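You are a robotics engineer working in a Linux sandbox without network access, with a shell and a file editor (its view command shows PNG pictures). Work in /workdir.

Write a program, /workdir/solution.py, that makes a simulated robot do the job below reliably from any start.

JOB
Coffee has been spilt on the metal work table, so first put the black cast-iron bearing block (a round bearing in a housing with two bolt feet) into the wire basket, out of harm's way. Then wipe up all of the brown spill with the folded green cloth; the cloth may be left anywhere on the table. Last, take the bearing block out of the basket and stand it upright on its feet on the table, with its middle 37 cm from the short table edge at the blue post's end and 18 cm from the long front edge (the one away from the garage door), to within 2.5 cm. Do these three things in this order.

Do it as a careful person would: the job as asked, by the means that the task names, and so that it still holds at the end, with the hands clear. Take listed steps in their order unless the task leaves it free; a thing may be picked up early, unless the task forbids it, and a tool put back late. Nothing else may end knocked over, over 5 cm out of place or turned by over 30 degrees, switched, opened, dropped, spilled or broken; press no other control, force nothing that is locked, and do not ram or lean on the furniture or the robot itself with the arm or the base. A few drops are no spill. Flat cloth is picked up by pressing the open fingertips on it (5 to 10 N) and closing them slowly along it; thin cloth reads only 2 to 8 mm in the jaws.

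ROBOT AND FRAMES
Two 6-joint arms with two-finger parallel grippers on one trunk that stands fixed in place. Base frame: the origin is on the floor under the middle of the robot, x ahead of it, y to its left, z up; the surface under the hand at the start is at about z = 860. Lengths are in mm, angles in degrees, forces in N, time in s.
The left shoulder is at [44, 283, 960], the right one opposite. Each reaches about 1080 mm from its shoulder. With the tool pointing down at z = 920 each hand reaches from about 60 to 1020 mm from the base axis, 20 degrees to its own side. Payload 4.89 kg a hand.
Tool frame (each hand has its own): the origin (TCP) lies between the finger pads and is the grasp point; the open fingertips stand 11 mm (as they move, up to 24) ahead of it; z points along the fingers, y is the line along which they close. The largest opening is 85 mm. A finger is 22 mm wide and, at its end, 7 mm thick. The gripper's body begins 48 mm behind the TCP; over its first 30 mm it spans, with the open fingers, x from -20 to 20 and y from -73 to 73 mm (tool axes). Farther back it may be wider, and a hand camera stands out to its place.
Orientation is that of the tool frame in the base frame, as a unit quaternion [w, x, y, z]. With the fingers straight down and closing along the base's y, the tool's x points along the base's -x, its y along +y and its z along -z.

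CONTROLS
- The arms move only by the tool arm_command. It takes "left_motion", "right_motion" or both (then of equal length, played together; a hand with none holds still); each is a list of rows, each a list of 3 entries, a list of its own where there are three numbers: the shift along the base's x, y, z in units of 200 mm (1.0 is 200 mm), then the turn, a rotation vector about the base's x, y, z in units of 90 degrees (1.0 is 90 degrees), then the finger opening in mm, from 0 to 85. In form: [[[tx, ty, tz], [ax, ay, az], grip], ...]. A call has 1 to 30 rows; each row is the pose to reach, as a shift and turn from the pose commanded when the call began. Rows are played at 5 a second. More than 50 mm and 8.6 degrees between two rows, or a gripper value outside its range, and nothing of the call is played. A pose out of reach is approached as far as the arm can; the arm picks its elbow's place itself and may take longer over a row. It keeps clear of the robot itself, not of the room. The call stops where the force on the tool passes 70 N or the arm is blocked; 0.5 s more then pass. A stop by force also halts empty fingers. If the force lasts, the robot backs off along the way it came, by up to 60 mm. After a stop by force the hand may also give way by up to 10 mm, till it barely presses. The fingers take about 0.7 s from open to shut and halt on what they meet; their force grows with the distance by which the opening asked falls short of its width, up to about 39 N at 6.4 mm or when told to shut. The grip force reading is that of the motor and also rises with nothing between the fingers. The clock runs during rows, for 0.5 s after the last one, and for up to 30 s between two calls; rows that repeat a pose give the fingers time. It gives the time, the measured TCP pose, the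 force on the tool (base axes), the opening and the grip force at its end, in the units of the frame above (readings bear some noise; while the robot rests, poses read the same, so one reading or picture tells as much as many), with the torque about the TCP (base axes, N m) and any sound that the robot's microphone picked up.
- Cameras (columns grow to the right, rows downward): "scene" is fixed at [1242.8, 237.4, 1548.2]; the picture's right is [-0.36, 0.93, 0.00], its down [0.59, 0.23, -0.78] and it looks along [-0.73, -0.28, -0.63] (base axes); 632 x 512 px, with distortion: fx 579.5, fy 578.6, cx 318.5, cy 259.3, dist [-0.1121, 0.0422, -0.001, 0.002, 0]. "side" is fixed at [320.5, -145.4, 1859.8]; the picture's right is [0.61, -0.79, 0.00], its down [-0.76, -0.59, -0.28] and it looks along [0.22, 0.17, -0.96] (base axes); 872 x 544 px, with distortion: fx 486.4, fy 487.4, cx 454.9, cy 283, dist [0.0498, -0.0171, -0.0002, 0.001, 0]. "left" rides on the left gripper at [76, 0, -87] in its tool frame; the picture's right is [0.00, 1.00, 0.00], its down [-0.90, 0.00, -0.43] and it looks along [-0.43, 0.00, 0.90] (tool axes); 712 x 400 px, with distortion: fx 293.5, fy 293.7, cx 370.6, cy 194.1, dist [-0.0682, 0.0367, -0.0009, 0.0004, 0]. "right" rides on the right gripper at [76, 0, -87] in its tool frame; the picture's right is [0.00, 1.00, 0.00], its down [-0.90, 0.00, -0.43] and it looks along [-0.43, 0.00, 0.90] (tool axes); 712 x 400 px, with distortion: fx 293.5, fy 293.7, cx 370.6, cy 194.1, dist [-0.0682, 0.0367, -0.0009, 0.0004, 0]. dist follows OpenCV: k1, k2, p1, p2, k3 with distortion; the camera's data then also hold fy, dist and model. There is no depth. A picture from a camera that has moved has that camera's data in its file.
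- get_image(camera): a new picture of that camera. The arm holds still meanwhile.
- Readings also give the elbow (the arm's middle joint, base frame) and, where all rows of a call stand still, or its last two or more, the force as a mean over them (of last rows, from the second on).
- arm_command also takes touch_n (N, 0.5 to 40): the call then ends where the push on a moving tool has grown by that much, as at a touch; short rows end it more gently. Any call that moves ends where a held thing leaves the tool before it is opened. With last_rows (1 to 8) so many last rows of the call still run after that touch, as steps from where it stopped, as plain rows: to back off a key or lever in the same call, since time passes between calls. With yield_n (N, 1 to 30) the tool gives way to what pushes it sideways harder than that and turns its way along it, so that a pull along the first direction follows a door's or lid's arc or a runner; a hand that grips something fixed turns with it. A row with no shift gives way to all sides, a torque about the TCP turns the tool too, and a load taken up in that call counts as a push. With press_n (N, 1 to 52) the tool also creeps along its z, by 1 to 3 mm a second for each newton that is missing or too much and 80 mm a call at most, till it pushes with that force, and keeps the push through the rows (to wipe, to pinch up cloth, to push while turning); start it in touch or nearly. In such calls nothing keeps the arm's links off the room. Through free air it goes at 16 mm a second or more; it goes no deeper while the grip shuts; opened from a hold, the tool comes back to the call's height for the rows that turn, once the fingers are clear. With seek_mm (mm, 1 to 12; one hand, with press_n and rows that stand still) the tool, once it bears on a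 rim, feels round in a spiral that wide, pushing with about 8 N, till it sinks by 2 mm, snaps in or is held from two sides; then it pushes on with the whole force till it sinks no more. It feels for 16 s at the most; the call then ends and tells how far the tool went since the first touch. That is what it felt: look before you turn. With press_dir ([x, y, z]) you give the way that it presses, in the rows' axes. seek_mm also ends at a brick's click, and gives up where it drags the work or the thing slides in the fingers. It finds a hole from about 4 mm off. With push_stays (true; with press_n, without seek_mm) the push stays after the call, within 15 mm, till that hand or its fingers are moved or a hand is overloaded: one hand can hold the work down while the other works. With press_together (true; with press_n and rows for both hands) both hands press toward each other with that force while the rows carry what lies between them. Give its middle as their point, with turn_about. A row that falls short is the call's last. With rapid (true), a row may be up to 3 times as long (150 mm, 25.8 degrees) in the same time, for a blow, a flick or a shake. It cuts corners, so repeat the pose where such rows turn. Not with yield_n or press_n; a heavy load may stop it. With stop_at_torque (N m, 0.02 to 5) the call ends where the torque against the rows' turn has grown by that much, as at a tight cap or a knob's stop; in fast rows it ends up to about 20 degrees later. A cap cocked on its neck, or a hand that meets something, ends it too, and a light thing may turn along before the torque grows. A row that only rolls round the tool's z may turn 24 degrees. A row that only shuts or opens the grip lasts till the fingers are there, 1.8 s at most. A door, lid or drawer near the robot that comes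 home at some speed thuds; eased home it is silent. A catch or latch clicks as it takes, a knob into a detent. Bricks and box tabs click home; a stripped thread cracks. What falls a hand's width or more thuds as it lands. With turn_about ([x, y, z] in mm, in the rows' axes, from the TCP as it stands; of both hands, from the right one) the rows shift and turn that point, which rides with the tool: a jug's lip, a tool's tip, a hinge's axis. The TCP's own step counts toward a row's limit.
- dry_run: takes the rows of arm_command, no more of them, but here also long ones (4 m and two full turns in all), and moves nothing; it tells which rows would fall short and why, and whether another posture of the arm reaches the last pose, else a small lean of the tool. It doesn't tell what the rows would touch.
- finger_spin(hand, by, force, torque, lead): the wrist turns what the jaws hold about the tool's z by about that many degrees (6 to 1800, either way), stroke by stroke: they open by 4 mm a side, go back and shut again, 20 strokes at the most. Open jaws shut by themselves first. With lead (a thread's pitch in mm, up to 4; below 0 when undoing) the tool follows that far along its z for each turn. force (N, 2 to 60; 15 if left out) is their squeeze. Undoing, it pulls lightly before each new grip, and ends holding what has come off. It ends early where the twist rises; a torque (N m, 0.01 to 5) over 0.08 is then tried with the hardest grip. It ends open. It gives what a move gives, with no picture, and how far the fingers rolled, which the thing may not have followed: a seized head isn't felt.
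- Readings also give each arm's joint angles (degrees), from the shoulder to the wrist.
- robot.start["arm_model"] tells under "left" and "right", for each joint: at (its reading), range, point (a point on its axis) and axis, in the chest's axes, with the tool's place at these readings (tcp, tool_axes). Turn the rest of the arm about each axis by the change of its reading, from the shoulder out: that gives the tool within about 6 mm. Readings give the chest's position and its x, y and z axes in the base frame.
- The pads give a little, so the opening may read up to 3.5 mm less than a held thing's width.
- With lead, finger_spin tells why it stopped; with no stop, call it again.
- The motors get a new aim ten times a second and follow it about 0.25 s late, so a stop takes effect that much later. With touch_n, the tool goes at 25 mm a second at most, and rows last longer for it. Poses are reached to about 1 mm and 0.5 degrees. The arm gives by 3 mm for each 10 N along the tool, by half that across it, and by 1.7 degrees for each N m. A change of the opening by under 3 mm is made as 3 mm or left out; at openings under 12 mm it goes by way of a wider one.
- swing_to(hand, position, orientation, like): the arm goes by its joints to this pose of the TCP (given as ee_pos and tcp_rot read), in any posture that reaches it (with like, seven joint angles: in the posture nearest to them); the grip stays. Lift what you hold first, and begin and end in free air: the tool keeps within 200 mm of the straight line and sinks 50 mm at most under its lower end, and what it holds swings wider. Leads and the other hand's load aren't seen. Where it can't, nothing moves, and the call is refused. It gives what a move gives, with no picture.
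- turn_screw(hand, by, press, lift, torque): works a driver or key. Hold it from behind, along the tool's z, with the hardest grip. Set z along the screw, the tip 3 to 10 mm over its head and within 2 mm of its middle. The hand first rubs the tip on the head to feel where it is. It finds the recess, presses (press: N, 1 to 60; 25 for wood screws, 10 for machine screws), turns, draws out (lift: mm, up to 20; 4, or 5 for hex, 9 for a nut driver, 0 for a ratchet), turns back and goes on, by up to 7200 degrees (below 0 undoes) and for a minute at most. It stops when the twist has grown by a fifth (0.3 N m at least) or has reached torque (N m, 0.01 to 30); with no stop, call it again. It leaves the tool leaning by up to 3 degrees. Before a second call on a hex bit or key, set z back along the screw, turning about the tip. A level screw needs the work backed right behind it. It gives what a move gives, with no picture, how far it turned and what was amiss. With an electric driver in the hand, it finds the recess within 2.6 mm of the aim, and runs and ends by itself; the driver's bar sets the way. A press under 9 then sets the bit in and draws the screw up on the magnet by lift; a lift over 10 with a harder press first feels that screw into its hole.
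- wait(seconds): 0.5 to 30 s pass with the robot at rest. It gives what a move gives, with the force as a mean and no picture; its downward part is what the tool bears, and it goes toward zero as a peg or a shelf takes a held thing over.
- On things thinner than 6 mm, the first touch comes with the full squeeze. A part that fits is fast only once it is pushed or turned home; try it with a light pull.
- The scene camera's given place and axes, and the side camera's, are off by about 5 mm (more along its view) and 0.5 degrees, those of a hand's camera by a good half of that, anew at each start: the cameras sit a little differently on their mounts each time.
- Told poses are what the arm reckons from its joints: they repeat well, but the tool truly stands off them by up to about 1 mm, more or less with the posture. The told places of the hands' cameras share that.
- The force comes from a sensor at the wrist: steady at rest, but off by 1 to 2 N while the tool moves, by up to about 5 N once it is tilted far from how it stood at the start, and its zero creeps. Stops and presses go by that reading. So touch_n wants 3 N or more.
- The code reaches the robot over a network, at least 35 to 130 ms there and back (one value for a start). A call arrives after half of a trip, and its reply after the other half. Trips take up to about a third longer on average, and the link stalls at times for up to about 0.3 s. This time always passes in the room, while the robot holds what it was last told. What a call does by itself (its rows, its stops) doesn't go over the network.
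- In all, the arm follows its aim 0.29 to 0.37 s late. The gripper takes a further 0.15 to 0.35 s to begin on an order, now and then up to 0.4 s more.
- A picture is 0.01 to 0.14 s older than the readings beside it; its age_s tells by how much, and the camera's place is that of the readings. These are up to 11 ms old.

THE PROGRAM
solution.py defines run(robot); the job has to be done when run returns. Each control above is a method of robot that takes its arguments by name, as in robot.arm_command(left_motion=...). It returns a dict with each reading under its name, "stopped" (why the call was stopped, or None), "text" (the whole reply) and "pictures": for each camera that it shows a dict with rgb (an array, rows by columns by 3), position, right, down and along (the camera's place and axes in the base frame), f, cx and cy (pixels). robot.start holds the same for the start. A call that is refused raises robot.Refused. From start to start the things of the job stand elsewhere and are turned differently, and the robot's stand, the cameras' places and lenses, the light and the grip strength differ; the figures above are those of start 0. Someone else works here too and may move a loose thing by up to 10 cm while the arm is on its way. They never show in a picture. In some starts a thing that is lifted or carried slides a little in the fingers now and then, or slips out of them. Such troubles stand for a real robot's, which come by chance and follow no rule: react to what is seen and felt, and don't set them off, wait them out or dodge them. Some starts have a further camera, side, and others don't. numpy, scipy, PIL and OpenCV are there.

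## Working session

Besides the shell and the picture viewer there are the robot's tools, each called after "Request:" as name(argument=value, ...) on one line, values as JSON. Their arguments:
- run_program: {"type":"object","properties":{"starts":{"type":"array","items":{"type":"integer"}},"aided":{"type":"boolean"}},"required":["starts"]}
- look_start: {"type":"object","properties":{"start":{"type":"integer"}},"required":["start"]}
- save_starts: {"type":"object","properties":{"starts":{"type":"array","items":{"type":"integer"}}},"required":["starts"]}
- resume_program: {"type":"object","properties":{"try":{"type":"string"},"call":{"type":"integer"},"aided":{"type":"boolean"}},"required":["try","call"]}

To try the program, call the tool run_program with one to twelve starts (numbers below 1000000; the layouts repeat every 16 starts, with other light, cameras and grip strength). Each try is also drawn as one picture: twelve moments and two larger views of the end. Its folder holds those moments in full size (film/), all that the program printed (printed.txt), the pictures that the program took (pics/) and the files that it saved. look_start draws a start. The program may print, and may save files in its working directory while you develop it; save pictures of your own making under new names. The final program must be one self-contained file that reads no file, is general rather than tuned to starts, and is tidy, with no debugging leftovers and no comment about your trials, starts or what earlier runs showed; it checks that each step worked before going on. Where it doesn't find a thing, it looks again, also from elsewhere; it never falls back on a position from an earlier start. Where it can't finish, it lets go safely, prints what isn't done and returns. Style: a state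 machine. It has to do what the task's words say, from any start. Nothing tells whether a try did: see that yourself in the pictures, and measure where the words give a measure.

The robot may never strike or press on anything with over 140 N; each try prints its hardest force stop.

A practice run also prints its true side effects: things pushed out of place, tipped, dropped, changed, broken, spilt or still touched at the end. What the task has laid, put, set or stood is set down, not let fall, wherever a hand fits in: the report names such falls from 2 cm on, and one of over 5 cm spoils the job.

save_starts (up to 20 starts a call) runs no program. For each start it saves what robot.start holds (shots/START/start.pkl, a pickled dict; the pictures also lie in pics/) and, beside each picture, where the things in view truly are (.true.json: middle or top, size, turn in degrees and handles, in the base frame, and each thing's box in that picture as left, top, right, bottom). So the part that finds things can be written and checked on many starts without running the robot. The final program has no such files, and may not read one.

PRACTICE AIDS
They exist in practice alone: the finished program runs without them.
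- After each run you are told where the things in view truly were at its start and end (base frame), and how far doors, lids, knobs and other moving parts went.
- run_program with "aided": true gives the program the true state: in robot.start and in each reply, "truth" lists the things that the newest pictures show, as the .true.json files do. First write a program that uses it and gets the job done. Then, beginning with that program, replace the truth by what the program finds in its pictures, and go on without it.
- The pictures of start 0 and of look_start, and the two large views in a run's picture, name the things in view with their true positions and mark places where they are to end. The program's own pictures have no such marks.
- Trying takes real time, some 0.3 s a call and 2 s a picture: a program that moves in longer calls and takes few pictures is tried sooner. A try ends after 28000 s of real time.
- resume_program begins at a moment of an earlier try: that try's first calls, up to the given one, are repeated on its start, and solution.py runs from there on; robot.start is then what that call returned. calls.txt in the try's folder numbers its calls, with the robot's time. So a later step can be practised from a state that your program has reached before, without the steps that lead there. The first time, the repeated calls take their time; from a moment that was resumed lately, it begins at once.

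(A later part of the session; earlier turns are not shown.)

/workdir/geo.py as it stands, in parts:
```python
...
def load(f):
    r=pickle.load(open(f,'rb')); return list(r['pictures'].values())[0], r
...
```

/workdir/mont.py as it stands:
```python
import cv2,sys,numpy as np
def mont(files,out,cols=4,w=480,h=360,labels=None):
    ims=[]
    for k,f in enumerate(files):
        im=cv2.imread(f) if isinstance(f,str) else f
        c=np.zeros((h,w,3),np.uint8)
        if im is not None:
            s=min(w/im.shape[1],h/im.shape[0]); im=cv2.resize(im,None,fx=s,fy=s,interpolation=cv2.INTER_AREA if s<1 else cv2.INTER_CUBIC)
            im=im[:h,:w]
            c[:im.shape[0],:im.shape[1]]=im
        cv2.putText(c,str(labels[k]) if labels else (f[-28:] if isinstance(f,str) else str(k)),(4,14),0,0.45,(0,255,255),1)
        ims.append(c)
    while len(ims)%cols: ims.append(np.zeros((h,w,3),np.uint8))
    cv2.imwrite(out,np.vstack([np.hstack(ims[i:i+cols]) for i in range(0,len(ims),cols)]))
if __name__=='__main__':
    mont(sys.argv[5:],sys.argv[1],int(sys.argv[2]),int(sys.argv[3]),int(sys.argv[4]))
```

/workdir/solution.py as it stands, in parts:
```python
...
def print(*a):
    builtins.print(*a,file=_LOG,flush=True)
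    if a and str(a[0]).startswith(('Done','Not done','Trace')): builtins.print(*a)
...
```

Request:
run_program(starts=[15], aided=true)

```text
start 15: the program ran to its end; ended at 171 s after 86 calls; force stops 0; side effects: none; picture: runs/010_start15/film.png
truly, at the start (base frame, mm): black pillow block bearing middle [813.0, 77.0, 893.0], turned -90.0 degrees; wire parts basket top [515.0, -198.0, 874.0], turned -25.0 degrees; folded cleaning cloth middle [596.0, 319.0, 870.0], turned 115.0 degrees; table front strip top [525.0, -370.0, 860.0], turned -90.0 degrees; wire parts basket middle [515.0, -198.0, 960.0], turned -25.0 degrees; split coupling cover middle [810.0, 326.0, 892.0], turned -90.0 degrees; dark v-belt sheave middle [805.0, 202.0, 872.0], turned -90.0 degrees; polished stepped shaft middle [872.0, 176.0, 873.0], turned -90.0 degrees; bearing inner ring middle [811.0, 77.0, 892.0], turned to 0.0 degrees (shut 0.0, open 360.0); long puller jaw middle [928.0, 185.0, 868.0], turned to -0.0 degrees (shut -4.0, open 45.0); two-jaw gear puller middle [966.0, 183.0, 871.0], turned -146.0 degrees; short puller jaw middle [949.0, 153.0, 868.0], turned to -0.0 degrees (shut -4.0, open 45.0); puller forcing screw middle [1007.0, 211.0, 868.0], turned to 1440.0 degrees (shut 0.0, open 6912.0)
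truly, at the end (base frame, mm): black pillow block bearing middle [569.0, 46.0, 893.0], turned -55.0 degrees; wire parts basket top [515.0, -198.0, 874.0], turned -25.0 degrees; folded cleaning cloth middle [559.0, 308.0, 870.0], turned 115.0 degrees; table front strip top [525.0, -370.0, 860.0], turned -90.0 degrees; set-screw shaft collar middle [700.0, -580.0, 867.0], turned -90.0 degrees; steel spur gear middle [725.0, -505.0, 874.0], turned -90.0 degrees; tin with rust-guard oil middle [715.0, -695.0, 882.0], turned -90.0 degrees; split coupling cover middle [810.0, 326.0, 892.0], turned -90.0 degrees
truly, parts that move: bearing inner ring turns from 0 (shut) to 360 (open) degrees: 0 at the start, -1.3 to 1.7 on the way, 1.7 at the end; long puller jaw turns from -4 (shut) to 45 (open) degrees: -0 at the start, -0 to -0 on the way, -0 at the end; short puller jaw turns from -4 (shut) to 45 (open) degrees: -0 at the start, -0 to -0 on the way, -0 at the end; puller forcing screw turns from 0 (shut) to 6912 (open) degrees: 1440 at the start, 1440 to 1440 on the way, 1440 at the end; puller screw point slides from 0 (shut) to 24 (open) mm: 5 at the start, 5 to 5 on the way, 5 at the end
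Done.
```

```bash
cd /workdir && cut -c1-210 runs/010_start15/log.txt
```

```text
== survey (task 0)
   t1.8 r n5 [ 533 -172 1200] yaw 0 err 0.5 w 85.0 f [0.0, -0.6, -0.5]   
   t3.7 l n6 [ 664  393 1200] yaw 0 err 0.3 w 85.0 f [0.1, -0.3, -0.1]   
   t5.7 l n6 [ 534  411 1220] yaw -19 err 0.6 w 85.0 f [-0.6, -0.3, 0.1]   
   t7.4 r n5 [ 594 -170 1278] yaw -0 err 0.3 w 85.0 f [-1.2, -0.4, -0.1]   
   look 0 right black [813, 77, 893] y-90.0 t0 wire  [515, -198, 960] y-25.0 t0 folde [596, 319, 870] y115.0 t0
   t9.9 r n8 [ 586 -380 1300] yaw 0 err 0.8 w 85.0 f [0.0, -0.2, -0.1]   
   look 1 right black [813, 77, 893] y-90.0 t0 wire  [515, -198, 960] y-25.0 t0 folde [596, 319, 870] y115.0 t0
   t12.3 r n7 [ 534 -540 1240] yaw 20 err 0.4 w 85.0 f [-0.5, -0.5, -0.1]   
   t15.2 l n11 [ 656   90 1179] yaw -1 err 0.9 w 85.0 f [-0.3, 0.1, -0.9]   
   look 2 left black [813, 77, 893] y-90.0 t0 wire  [515, -198, 960] y-25.0 t0 folde [596, 319, 870] y115.0 t0
   t17.5 l n7 [ 606  260 1225] yaw -0 err 0.5 w 85.0 f [-1.6, -0.5, -0.5]   
   look 3 left black [813, 77, 893] y-90.0 t0 folde [596, 319, 870] y115.0 t0
      find_basket [ 514 -199  860] yaw 65 tilt 1 roll 0 0.74
      search_block [814  77 892] yaw 90 tilt 0 roll -0 0.64
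      search_block [820 234 881] yaw 91 tilt 102 roll -78 0.41
      search_block [ 789 -561  887] yaw -167 tilt 69 roll 69 0.43
      search_block [554  79 874] yaw -87 tilt 97 roll 83 0.30
      search_block [797 155 893] yaw -65 tilt 1 roll -1 0.38
      search_block [810 283 899] yaw 122 tilt 93 roll -64 0.37
      search_block [827 328 897] yaw 105 tilt 48 roll -48 0.36
      search_block [ 772 -295  892] yaw -96 tilt 0 roll 0 0.18
      table [390. 414.] spot [570.  44.] cloth [596 316 860] yaw 27 tilt 0 roll 0 spill 1473 [555.  99. 860.]
== locate (task 0)
   t35.5 l n10 [ 779   77 1040] yaw 0 err 0.5 w 85.0 f [-1.0, -0.6, 0.0]   
   look 4 left black [813, 77, 893] y-90.0 t0 folde [596, 319, 870] y115.0 t0
      search_block [823 222 882] yaw 85 tilt 119 roll -61 0.48
      search_block [814  77 892] yaw -90 tilt 0 roll -0 0.73
      search_block [762 -68 893] yaw 179 tilt 51 roll -51 0.32
      search_block [790 177 901] yaw -73 tilt 104 roll 53 0.46
   t41.4 l n13 [ 802  148 1027] yaw -80 err 0.7 w 85.0 f [-0.8, -0.7, -1.1]   
   look 5 left black [813, 77, 893] y-90.0 t0 folde [596, 319, 870] y115.0 t0
      search_block [813  78 894] yaw 90 tilt 1 roll -1 0.71
== choose (task 0)
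      way left (808,86,907|-85) (701,48,907|-10) (616,17,907|4) (559,9,907|-25) (509,-20,988|-40) (496,-49,988|-55) (534,-155,988|-40) (513,-199,921|-40)
== pick (task 0)
   t46.8 l n6 [807 168 998] yaw -90 err 0.4 w 85.0 f [-1.8, 0.4, -2.5]   
   t49.3 l n6 [808 168 998] yaw -90 err 0.7 w 48.4 f [-1.7, 0.2, -2.2]   
   look 6 left black [813, 77, 893] y-90.0 t0 folde [596, 319, 870] y115.0 t0
      settle_block [814  75 893] yaw 92 tilt 1 roll 1 0.67
   t51.6 l n7 [808 115 942] yaw -88 err 0.7 w 48.4 f [-2.4, -0.1, -1.3]   
   look 7 left black [813, 77, 893] y-90.0 t0 folde [596, 319, 870] y115.0 t0
      settle_block [814  75 892] yaw 92 tilt 0 roll 0 0.71
   t55.0 l n12 [810  80 898] yaw -89 err 0.4 w 48.4 f [-2.0, -0.3, -1.4] {'touch_n': 6}  
   t57.5 l n6 [810  80 898] yaw -88 err 0.1 w 31.2 f [-1.8, 0.2, -1.5]   
== carry (task 0)
   t58.8 l n3 [803  91 912] yaw -85 err 1.0 w 31.2 f [-2.1, 0.0, -8.3]   
   look 8 left black [807, 88, 907] y-86.0 t0 folde [596, 319, 870] y115.0 t0
      held_block [808  86 907] yaw 95 tilt 1 roll 0 0.74
   t63.0 l n16 [696  45 912] yaw -11 err 0.7 w 31.2 f [-1.0, 0.3, -7.9]   
   look 9 left black [700, 48, 907] y-11.0 t1 wire  [515, -198, 960] y-25.0 t0 folde [596, 319, 870] y115.0 t0
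      held_block [701  48 908] yaw 169 tilt 1 roll -0 0.93
   t65.3 l n7 [612  13 911] yaw 5 err 0.5 w 31.2 f [-0.2, 1.4, -7.3]   
   look 10 left black [615, 17, 906] y4.0 t0 wire  [515, -198, 960] y-25.0 t0 folde [596, 319, 870] y115.0 t0
      held_block [617  17 906] yaw -175 tilt 1 roll -0 0.93
   t67.8 l n8 [552   9 912] yaw -25 err 0.8 w 31.2 f [-1.3, 0.1, -7.1]   
   look 11 left black [557, 11, 907] y-26.0 t1 wire  [515, -198, 960] y-25.0 t0 folde [596, 319, 870] y115.0 t0
      held_block [559  10 908] yaw 155 tilt 1 roll -0 0.92
   t70.2 l n7 [503 -20 992] yaw -41 err 0.5 w 31.2 f [-0.8, 0.2, -7.7]   
   look 12 left black [508, -20, 987] y-41.0 t0 wire  [515, -198, 960] y-25.0 t0 folde [596, 319, 870] y115.0 t0
      held_block [509 -20 988] yaw 139 tilt 0 roll 0 0.88
   t72.2 l n5 [490 -48 992] yaw -56 err 0.7 w 31.2 f [-0.5, 0.6, -8.3]   
   look 13 left black [496, -49, 987] y-56.0 t0 wire  [515, -198, 960] y-25.0 t0 folde [596, 319, 870] y115.0 t0
      held_block [497 -50 987] yaw 125 tilt 1 roll -0 0.91
   t74.7 l n8 [ 527 -155  993] yaw -40 err 0.6 w 31.2 f [-0.8, 1.3, -8.2]   
   look 14 left black [532, -154, 988] y-41.0 t0 wire  [515, -198, 960] y-25.0 t0 folde [596, 319, 870] y115.0 t0
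      held_block [ 534 -155  988] yaw 140 tilt 0 roll -0 0.88
   t76.8 l n6 [ 506 -199  927] yaw -40 err 0.8 w 31.2 f [-1.3, 0.2, -7.5]   
   look 15 left black [511, -198, 921] y-41.0 t0 wire  [515, -198, 960] y-25.0 t0 folde [596, 319, 870] y115.0 t0
      held_block [ 512 -199  922] yaw 140 tilt 1 roll -0 0.69
== put_down (task 0)
   t78.4 l n3 [ 506 -199  917] yaw -40 err 0.7 w 31.2 f [-1.2, 0.2, -7.3]   
   t80.1 l n10 [ 506 -199  912] yaw -40 err 13.6 w 31.2 f [-1.1, 0.7, -4.7] {'touch_n': 4} stopped in row 6 (left hand): the force  
== let_go (task 0)
   t82.4 l n6 [ 506 -199  912] yaw -40 err 0.1 w 48.0 f [-1.1, -0.5, -1.9]   
   t85.0 l n9 [ 441 -143 1009] yaw -40 err 0.8 w 48.0 f [-0.7, -0.7, -1.9]   
   look 16 left black [511, -198, 907] y-41.0 t0 wire  [515, -198, 960] y-25.0 t0 folde [596, 319, 870] y115.0 t0
      settle_block [ 512 -199  908] yaw 141 tilt 2 roll -2 0.75
== choose (task 0)
== wipe (task 1)
   t89.0 l n15 [ 595  316 1041] yaw -0 err 0.9 w 48.0 f [-0.3, 0.5, -0.2]   
   t91.6 l n6 [ 595  316 1041] yaw -0 err 0.1 w 85.0 f [-0.3, 0.4, 0.0]   
   look 17 left black [511, -198, 907] y-41.0 t0 folde [596, 319, 870] y115.0 t0
   t93.7 l n6 [596 316 951] yaw 0 err 0.8 w 84.6 f [-0.1, -0.9, -0.6]   
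   look 18 left black [511, -198, 907] y-41.0 t0 folde [596, 319, 870] y115.0 t0
   t95.5 l n5 [598 313 903] yaw -0 err 0.3 w 84.6 f [0.4, -0.4, -0.1]   
   t97.6 l n8 [598 313 890] yaw -0 err 9.2 w 85.0 f [-0.6, -0.2, 0.2] {'touch_n': 5} stopped in row 7 (left hand): the force  
   t104.4 l n30 [553 128 884] yaw -1 err 7.1 w 85.0 f [4.6, -0.6, 10.9] {'press_n': 11}  
   t111.0 l n29 [558 299 883] yaw 0 err 1.7 w 85.0 f [-1.2, -3.0, 12.2] {'press_n': 11}  
   t112.9 l n6 [ 557  300 1028] yaw 0 err 5.4 w 85.0 f [-0.2, -0.6, -0.6]   
== inspect (task 1)
   t115.4 l n8 [ 541  129 1155] yaw -0 err 1.1 w 85.0 f [0.0, 0.0, -1.3]   
   look 19 left black [511, -198, 907] y-41.0 t0 wire  [515, -198, 960] y-25.0 t0 folde [559, 308, 870] y115.0 t0
      table [390. 414.] spot [570.  44.] cloth [558 308 860] yaw 23 tilt 0 roll 0 spill 0 
== locate (task 2)
   t118.7 l n11 [ 444 -174 1040] yaw -20 err 1.3 w 85.0 f [-0.9, -0.4, -0.2]   
   look 20 left black [511, -198, 907] y-41.0 t0 wire  [515, -198, 960] y-25.0 t0 folde [559, 308, 870] y115.0 t0
      search_block [ 512 -199  907] yaw 139 tilt 0 roll -0 0.70
      search_block [ 634 -352  894] yaw 91 tilt 48 roll -48 0.61
      search_block [653 -58 920] yaw -160 tilt 35 roll -9 0.46
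      search_block [ 640 -175  897] yaw 71 tilt 48 roll -48 0.38
   t122.9 l n5 [ 458 -153 1041] yaw -40 err 0.9 w 85.0 f [-0.3, -0.5, -0.7]   
   look 21 left black [511, -198, 907] y-41.0 t0 wire  [515, -198, 960] y-25.0 t0 folde [559, 308, 870] y115.0 t0
      search_block [ 512 -199  906] yaw 139 tilt 0 roll -0 0.69
== choose (task 2)
      way right (513,-199,921|-40) (534,-155,988|-40) (496,-49,988|-55) (516,-5,988|-55) (570,44,907|-55)
== pick (task 2)
   t129.8 l n17 [ 534  411 1220] yaw -20 err 0.5 w 85.0 f [-0.2, 0.0, -0.2]   
   t133.2 r n13 [ 442 -144 1130] yaw -41 err 0.5 w 85.0 f [0.3, -0.3, -1.9]   
   t135.0 r n5 [ 443 -145 1012] yaw -41 err 1.0 w 85.0 f [0.3, -0.2, -1.4]   
   t137.5 r n6 [ 443 -145 1012] yaw -41 err 0.1 w 48.0 f [0.1, -0.5, -1.1]   
   look 22 right black [511, -198, 907] y-41.0 t0 wire  [515, -198, 960] y-25.0 t0 folde [559, 308, 870] y115.0 t0
      settle_block [ 510 -198  907] yaw 140 tilt 1 roll -1 0.68
   t139.9 r n7 [ 475 -176  956] yaw -41 err 0.6 w 48.0 f [0.2, 0.2, -1.3]   
   look 23 right black [511, -198, 907] y-41.0 t0 wire  [515, -198, 960] y-25.0 t0 folde [559, 308, 870] y115.0 t0
      settle_block [ 512 -200  907] yaw 138 tilt 0 roll -0 0.73
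   t143.2 r n12 [ 505 -199  913] yaw -42 err 0.4 w 48.0 f [-0.3, 0.1, -1.6] {'touch_n': 6}  
   t145.7 r n6 [ 505 -199  913] yaw -42 err 0.1 w 31.2 f [-0.4, 0.2, -1.8]   
== carry (task 2)
   t147.1 r n3 [ 506 -199  927] yaw -40 err 0.6 w 31.2 f [-0.3, -0.1, -8.5]   
   look 24 right black [512, -198, 921] y-40.0 t0 wire  [515, -198, 960] y-25.0 t0 folde [559, 308, 870] y115.0 t0
      held_block [ 513 -199  921] yaw 139 tilt 4 roll -0 0.74
   t149.2 r n6 [ 528 -156  994] yaw -40 err 0.6 w 31.2 f [-0.1, -0.2, -8.4]   
   look 25 right black [533, -155, 988] y-40.0 t4 wire  [515, -198, 960] y-25.0 t0 folde [559, 308, 870] y115.0 t0
      held_block [ 534 -157  989] yaw 140 tilt 1 roll 0 0.87
   t151.7 r n8 [490 -47 994] yaw -55 err 1.0 w 31.2 f [0.0, -0.3, -8.2]   
   look 26 right black [496, -47, 988] y-55.0 t3 wire  [515, -198, 960] y-25.0 t0 folde [559, 308, 870] y115.0 t0
      held_block [496 -48 987] yaw 125 tilt 1 roll 0 0.88
   t153.6 r n5 [510  -4 995] yaw -55 err 0.4 w 31.2 f [-0.9, 0.0, -8.4]   
   look 27 right black [516, -5, 989] y-55.0 t2 wire  [515, -198, 960] y-25.0 t0 folde [559, 308, 870] y115.0 t0
      held_block [517  -6 989] yaw 125 tilt 1 roll -0 0.85
   t156.1 r n8 [564  46 912] yaw -55 err 0.5 w 31.2 f [-0.5, -0.5, -8.1]   
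   look 28 right black [569, 45, 906] y-55.0 t2 wire  [515, -198, 960] y-25.0 t0 folde [559, 308, 870] y115.0 t0
      held_block [569  45 906] yaw 124 tilt 0 roll -0 0.82
== put_down (task 2)
   t157.5 r n3 [563  46 905] yaw -55 err 0.6 w 31.2 f [0.0, 0.0, -8.1]   
   t159.3 r n10 [563  46 899] yaw -55 err 13.6 w 31.2 f [0.4, -0.6, -4.2] {'touch_n': 4} stopped in row 6 (right hand): the force 
== let_go (task 2)
   t161.7 r n6 [563  46 899] yaw -55 err 0.0 w 48.0 f [-0.2, -0.2, -1.9]   
   t164.2 r n9 [ 517  112 1001] yaw -55 err 0.6 w 48.0 f [-0.2, -0.5, -2.6]   
   look 29 right black [569, 46, 893] y-55.0 t0 wire  [515, -198, 960] y-25.0 t0 folde [559, 308, 870] y115.0 t0
      settle_block [568  46 892] yaw 125 tilt 2 roll -2 0.81
== choose (task 2)
== finish (task 2)
   t168.2 r n14 [ 480 -210 1190] yaw 26 err 0.6 w 48.0 f [0.2, 0.1, 0.9]   
   t171.1 r n11 [ 533 -540 1240] yaw 20 err 0.5 w 48.0 f [-0.8, -0.4, 0.2]   
Done.
```

View /workdir/runs/010_start15/film.png

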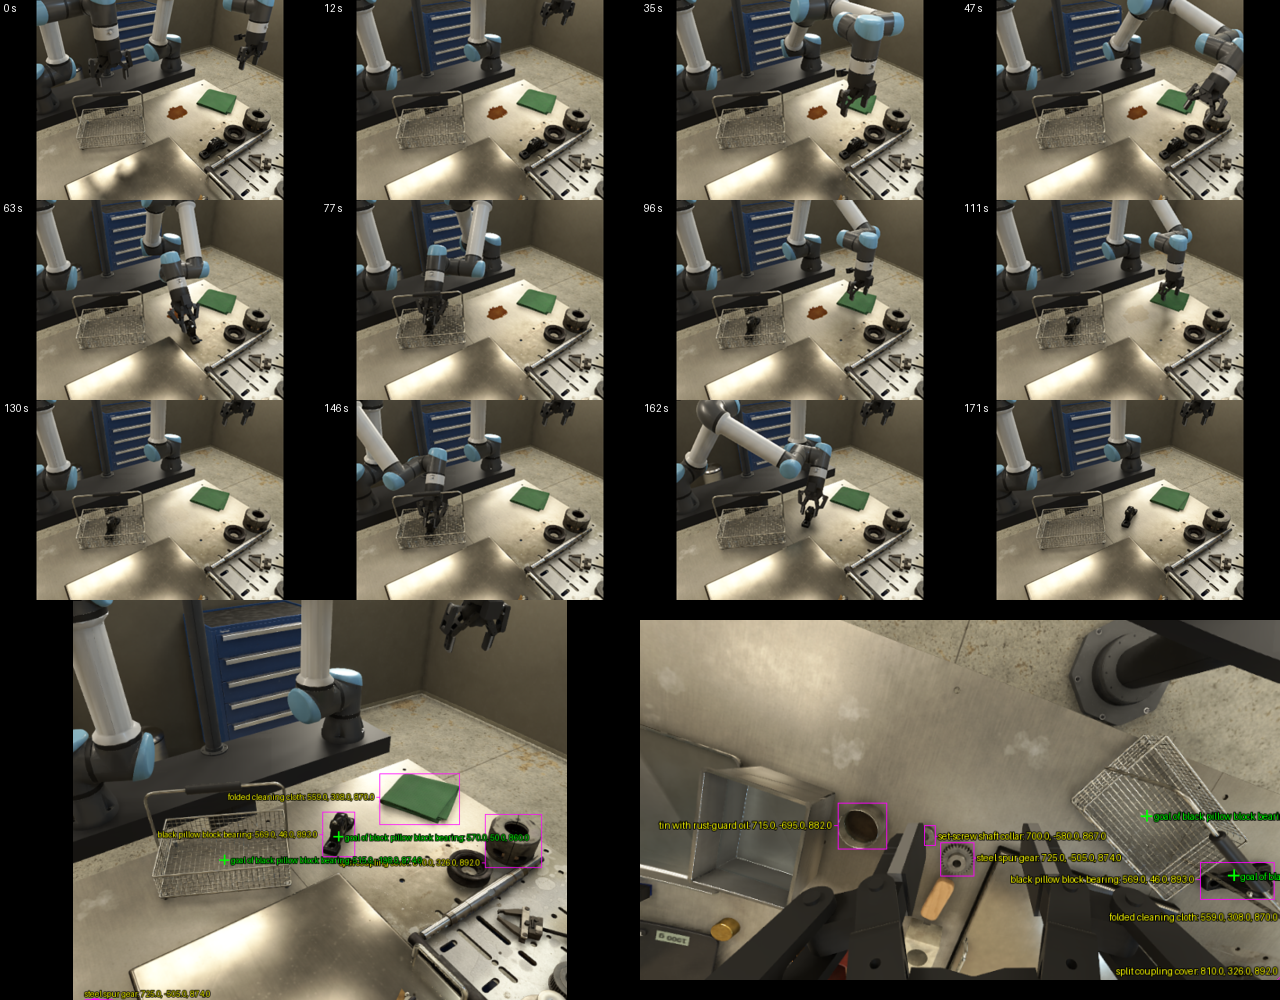

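```bash
cd /workdir; ls runs/005_start15 runs/005_start5 | head -60 | tr '\n' ' '; cat viewrun.py; python3 - <<'E'
import pickle,glob
for f in sorted(glob.glob('/workdir/runs/00[5-7]*/p*.pkl')):
    r=pickle.load(open(f,'rb'))
    t=[t for t in r.get('truth',[]) if t['name'].startswith('black')]
    if t and t[0].get('tilt',0)>15: print(f[14:],list(r['pictures']),t[0]['centre'],t[0]['yaw'],t[0]['tilt'],list(r['pictures'].values())[0]['position'])
E
```

```text
runs/005_start15: calls.txt film film.png p01_scene_== C 35 36 0.pkl p02_left_grip.pkl p03_left_lift.pkl p04_left_shake.pkl p05_left_down.pkl p06_scene_== A 30 13 0.pkl p07_left_grip.pkl p08_left_lift.pkl p09_left_shake.pkl p10_left_down.pkl p11_scene_== A 30 16 0.pkl p12_left_grip.pkl p13_left_lift.pkl p14_left_shake.pkl p15_left_down.pkl p16_scene_== A 10 14 0.pkl pics printed.txt solution.py  runs/005_start5: calls.txt film film.png p01_scene_== C 35 36 0.pkl p02_left_grip.pkl p03_left_lift.pkl p04_left_shake.pkl p05_left_down.pkl p06_scene_== A 30 13 0.pkl p07_left_grip.pkl p08_left_lift.pkl p09_left_shake.pkl p10_left_down.pkl p11_scene_== A 30 16 0.pkl p12_left_grip.pkl p13_left_lift.pkl p14_left_shake.pkl p15_left_down.pkl p16_scene_== A 10 14 0.pkl pics printed.txt solution.py import pickle,glob,cv2,sys
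from mont import mont
fs=sorted(glob.glob(glob.glob(f'runs/{sys.argv[1]}_*')[0]+'/p*.pkl'))
a=int(sys.argv[2]) if len(sys.argv)>2 else 0; b=int(sys.argv[3]) if len(sys.argv)>3 else 999
fs=fs[a:b]
ims=[list(pickle.load(open(f,'rb'))['pictures'].values())[0]['rgb'][...,::-1].copy() for f in fs]
mont(ims,'v/a.png',4,500,340,[f.split('/')[-1] for f in fs])
005_start15/p13_left_lift.pkl ['left'] [849.0, 73.0, 887.0] -98.0 68 [696.3  76.9 969.9]
005_start15/p14_left_shake.pkl ['left'] [849.0, 73.0, 887.0] -98.0 68 [696.4  77.1 969.8]
005_start15/p15_left_down.pkl ['left'] [849.0, 73.0, 887.0] -98.0 68 [695.4  78.1 945. ]
005_start15/p16_scene_== A 10 14 0.pkl ['scene'] [849.0, 71.0, 887.0] -94.0 69 [1159.1 -381.2 1472.9]
005_start5/p13_left_lift.pkl ['left'] [752.0, 47.0, 876.0] -90.0 92 [580.9  44.  970.5]
005_start5/p14_left_shake.pkl ['left'] [756.0, 46.0, 874.0] -91.0 97 [580.6  44.5 970. ]
005_start5/p15_left_down.pkl ['left'] [756.0, 46.0, 874.0] -91.0 97 [579.5  44.7 938.2]
005_start5/p16_scene_== A 10 14 0.pkl ['scene'] [756.0, 46.0, 874.0] -91.0 97 [1127.2 -132.5 1594.2]
```

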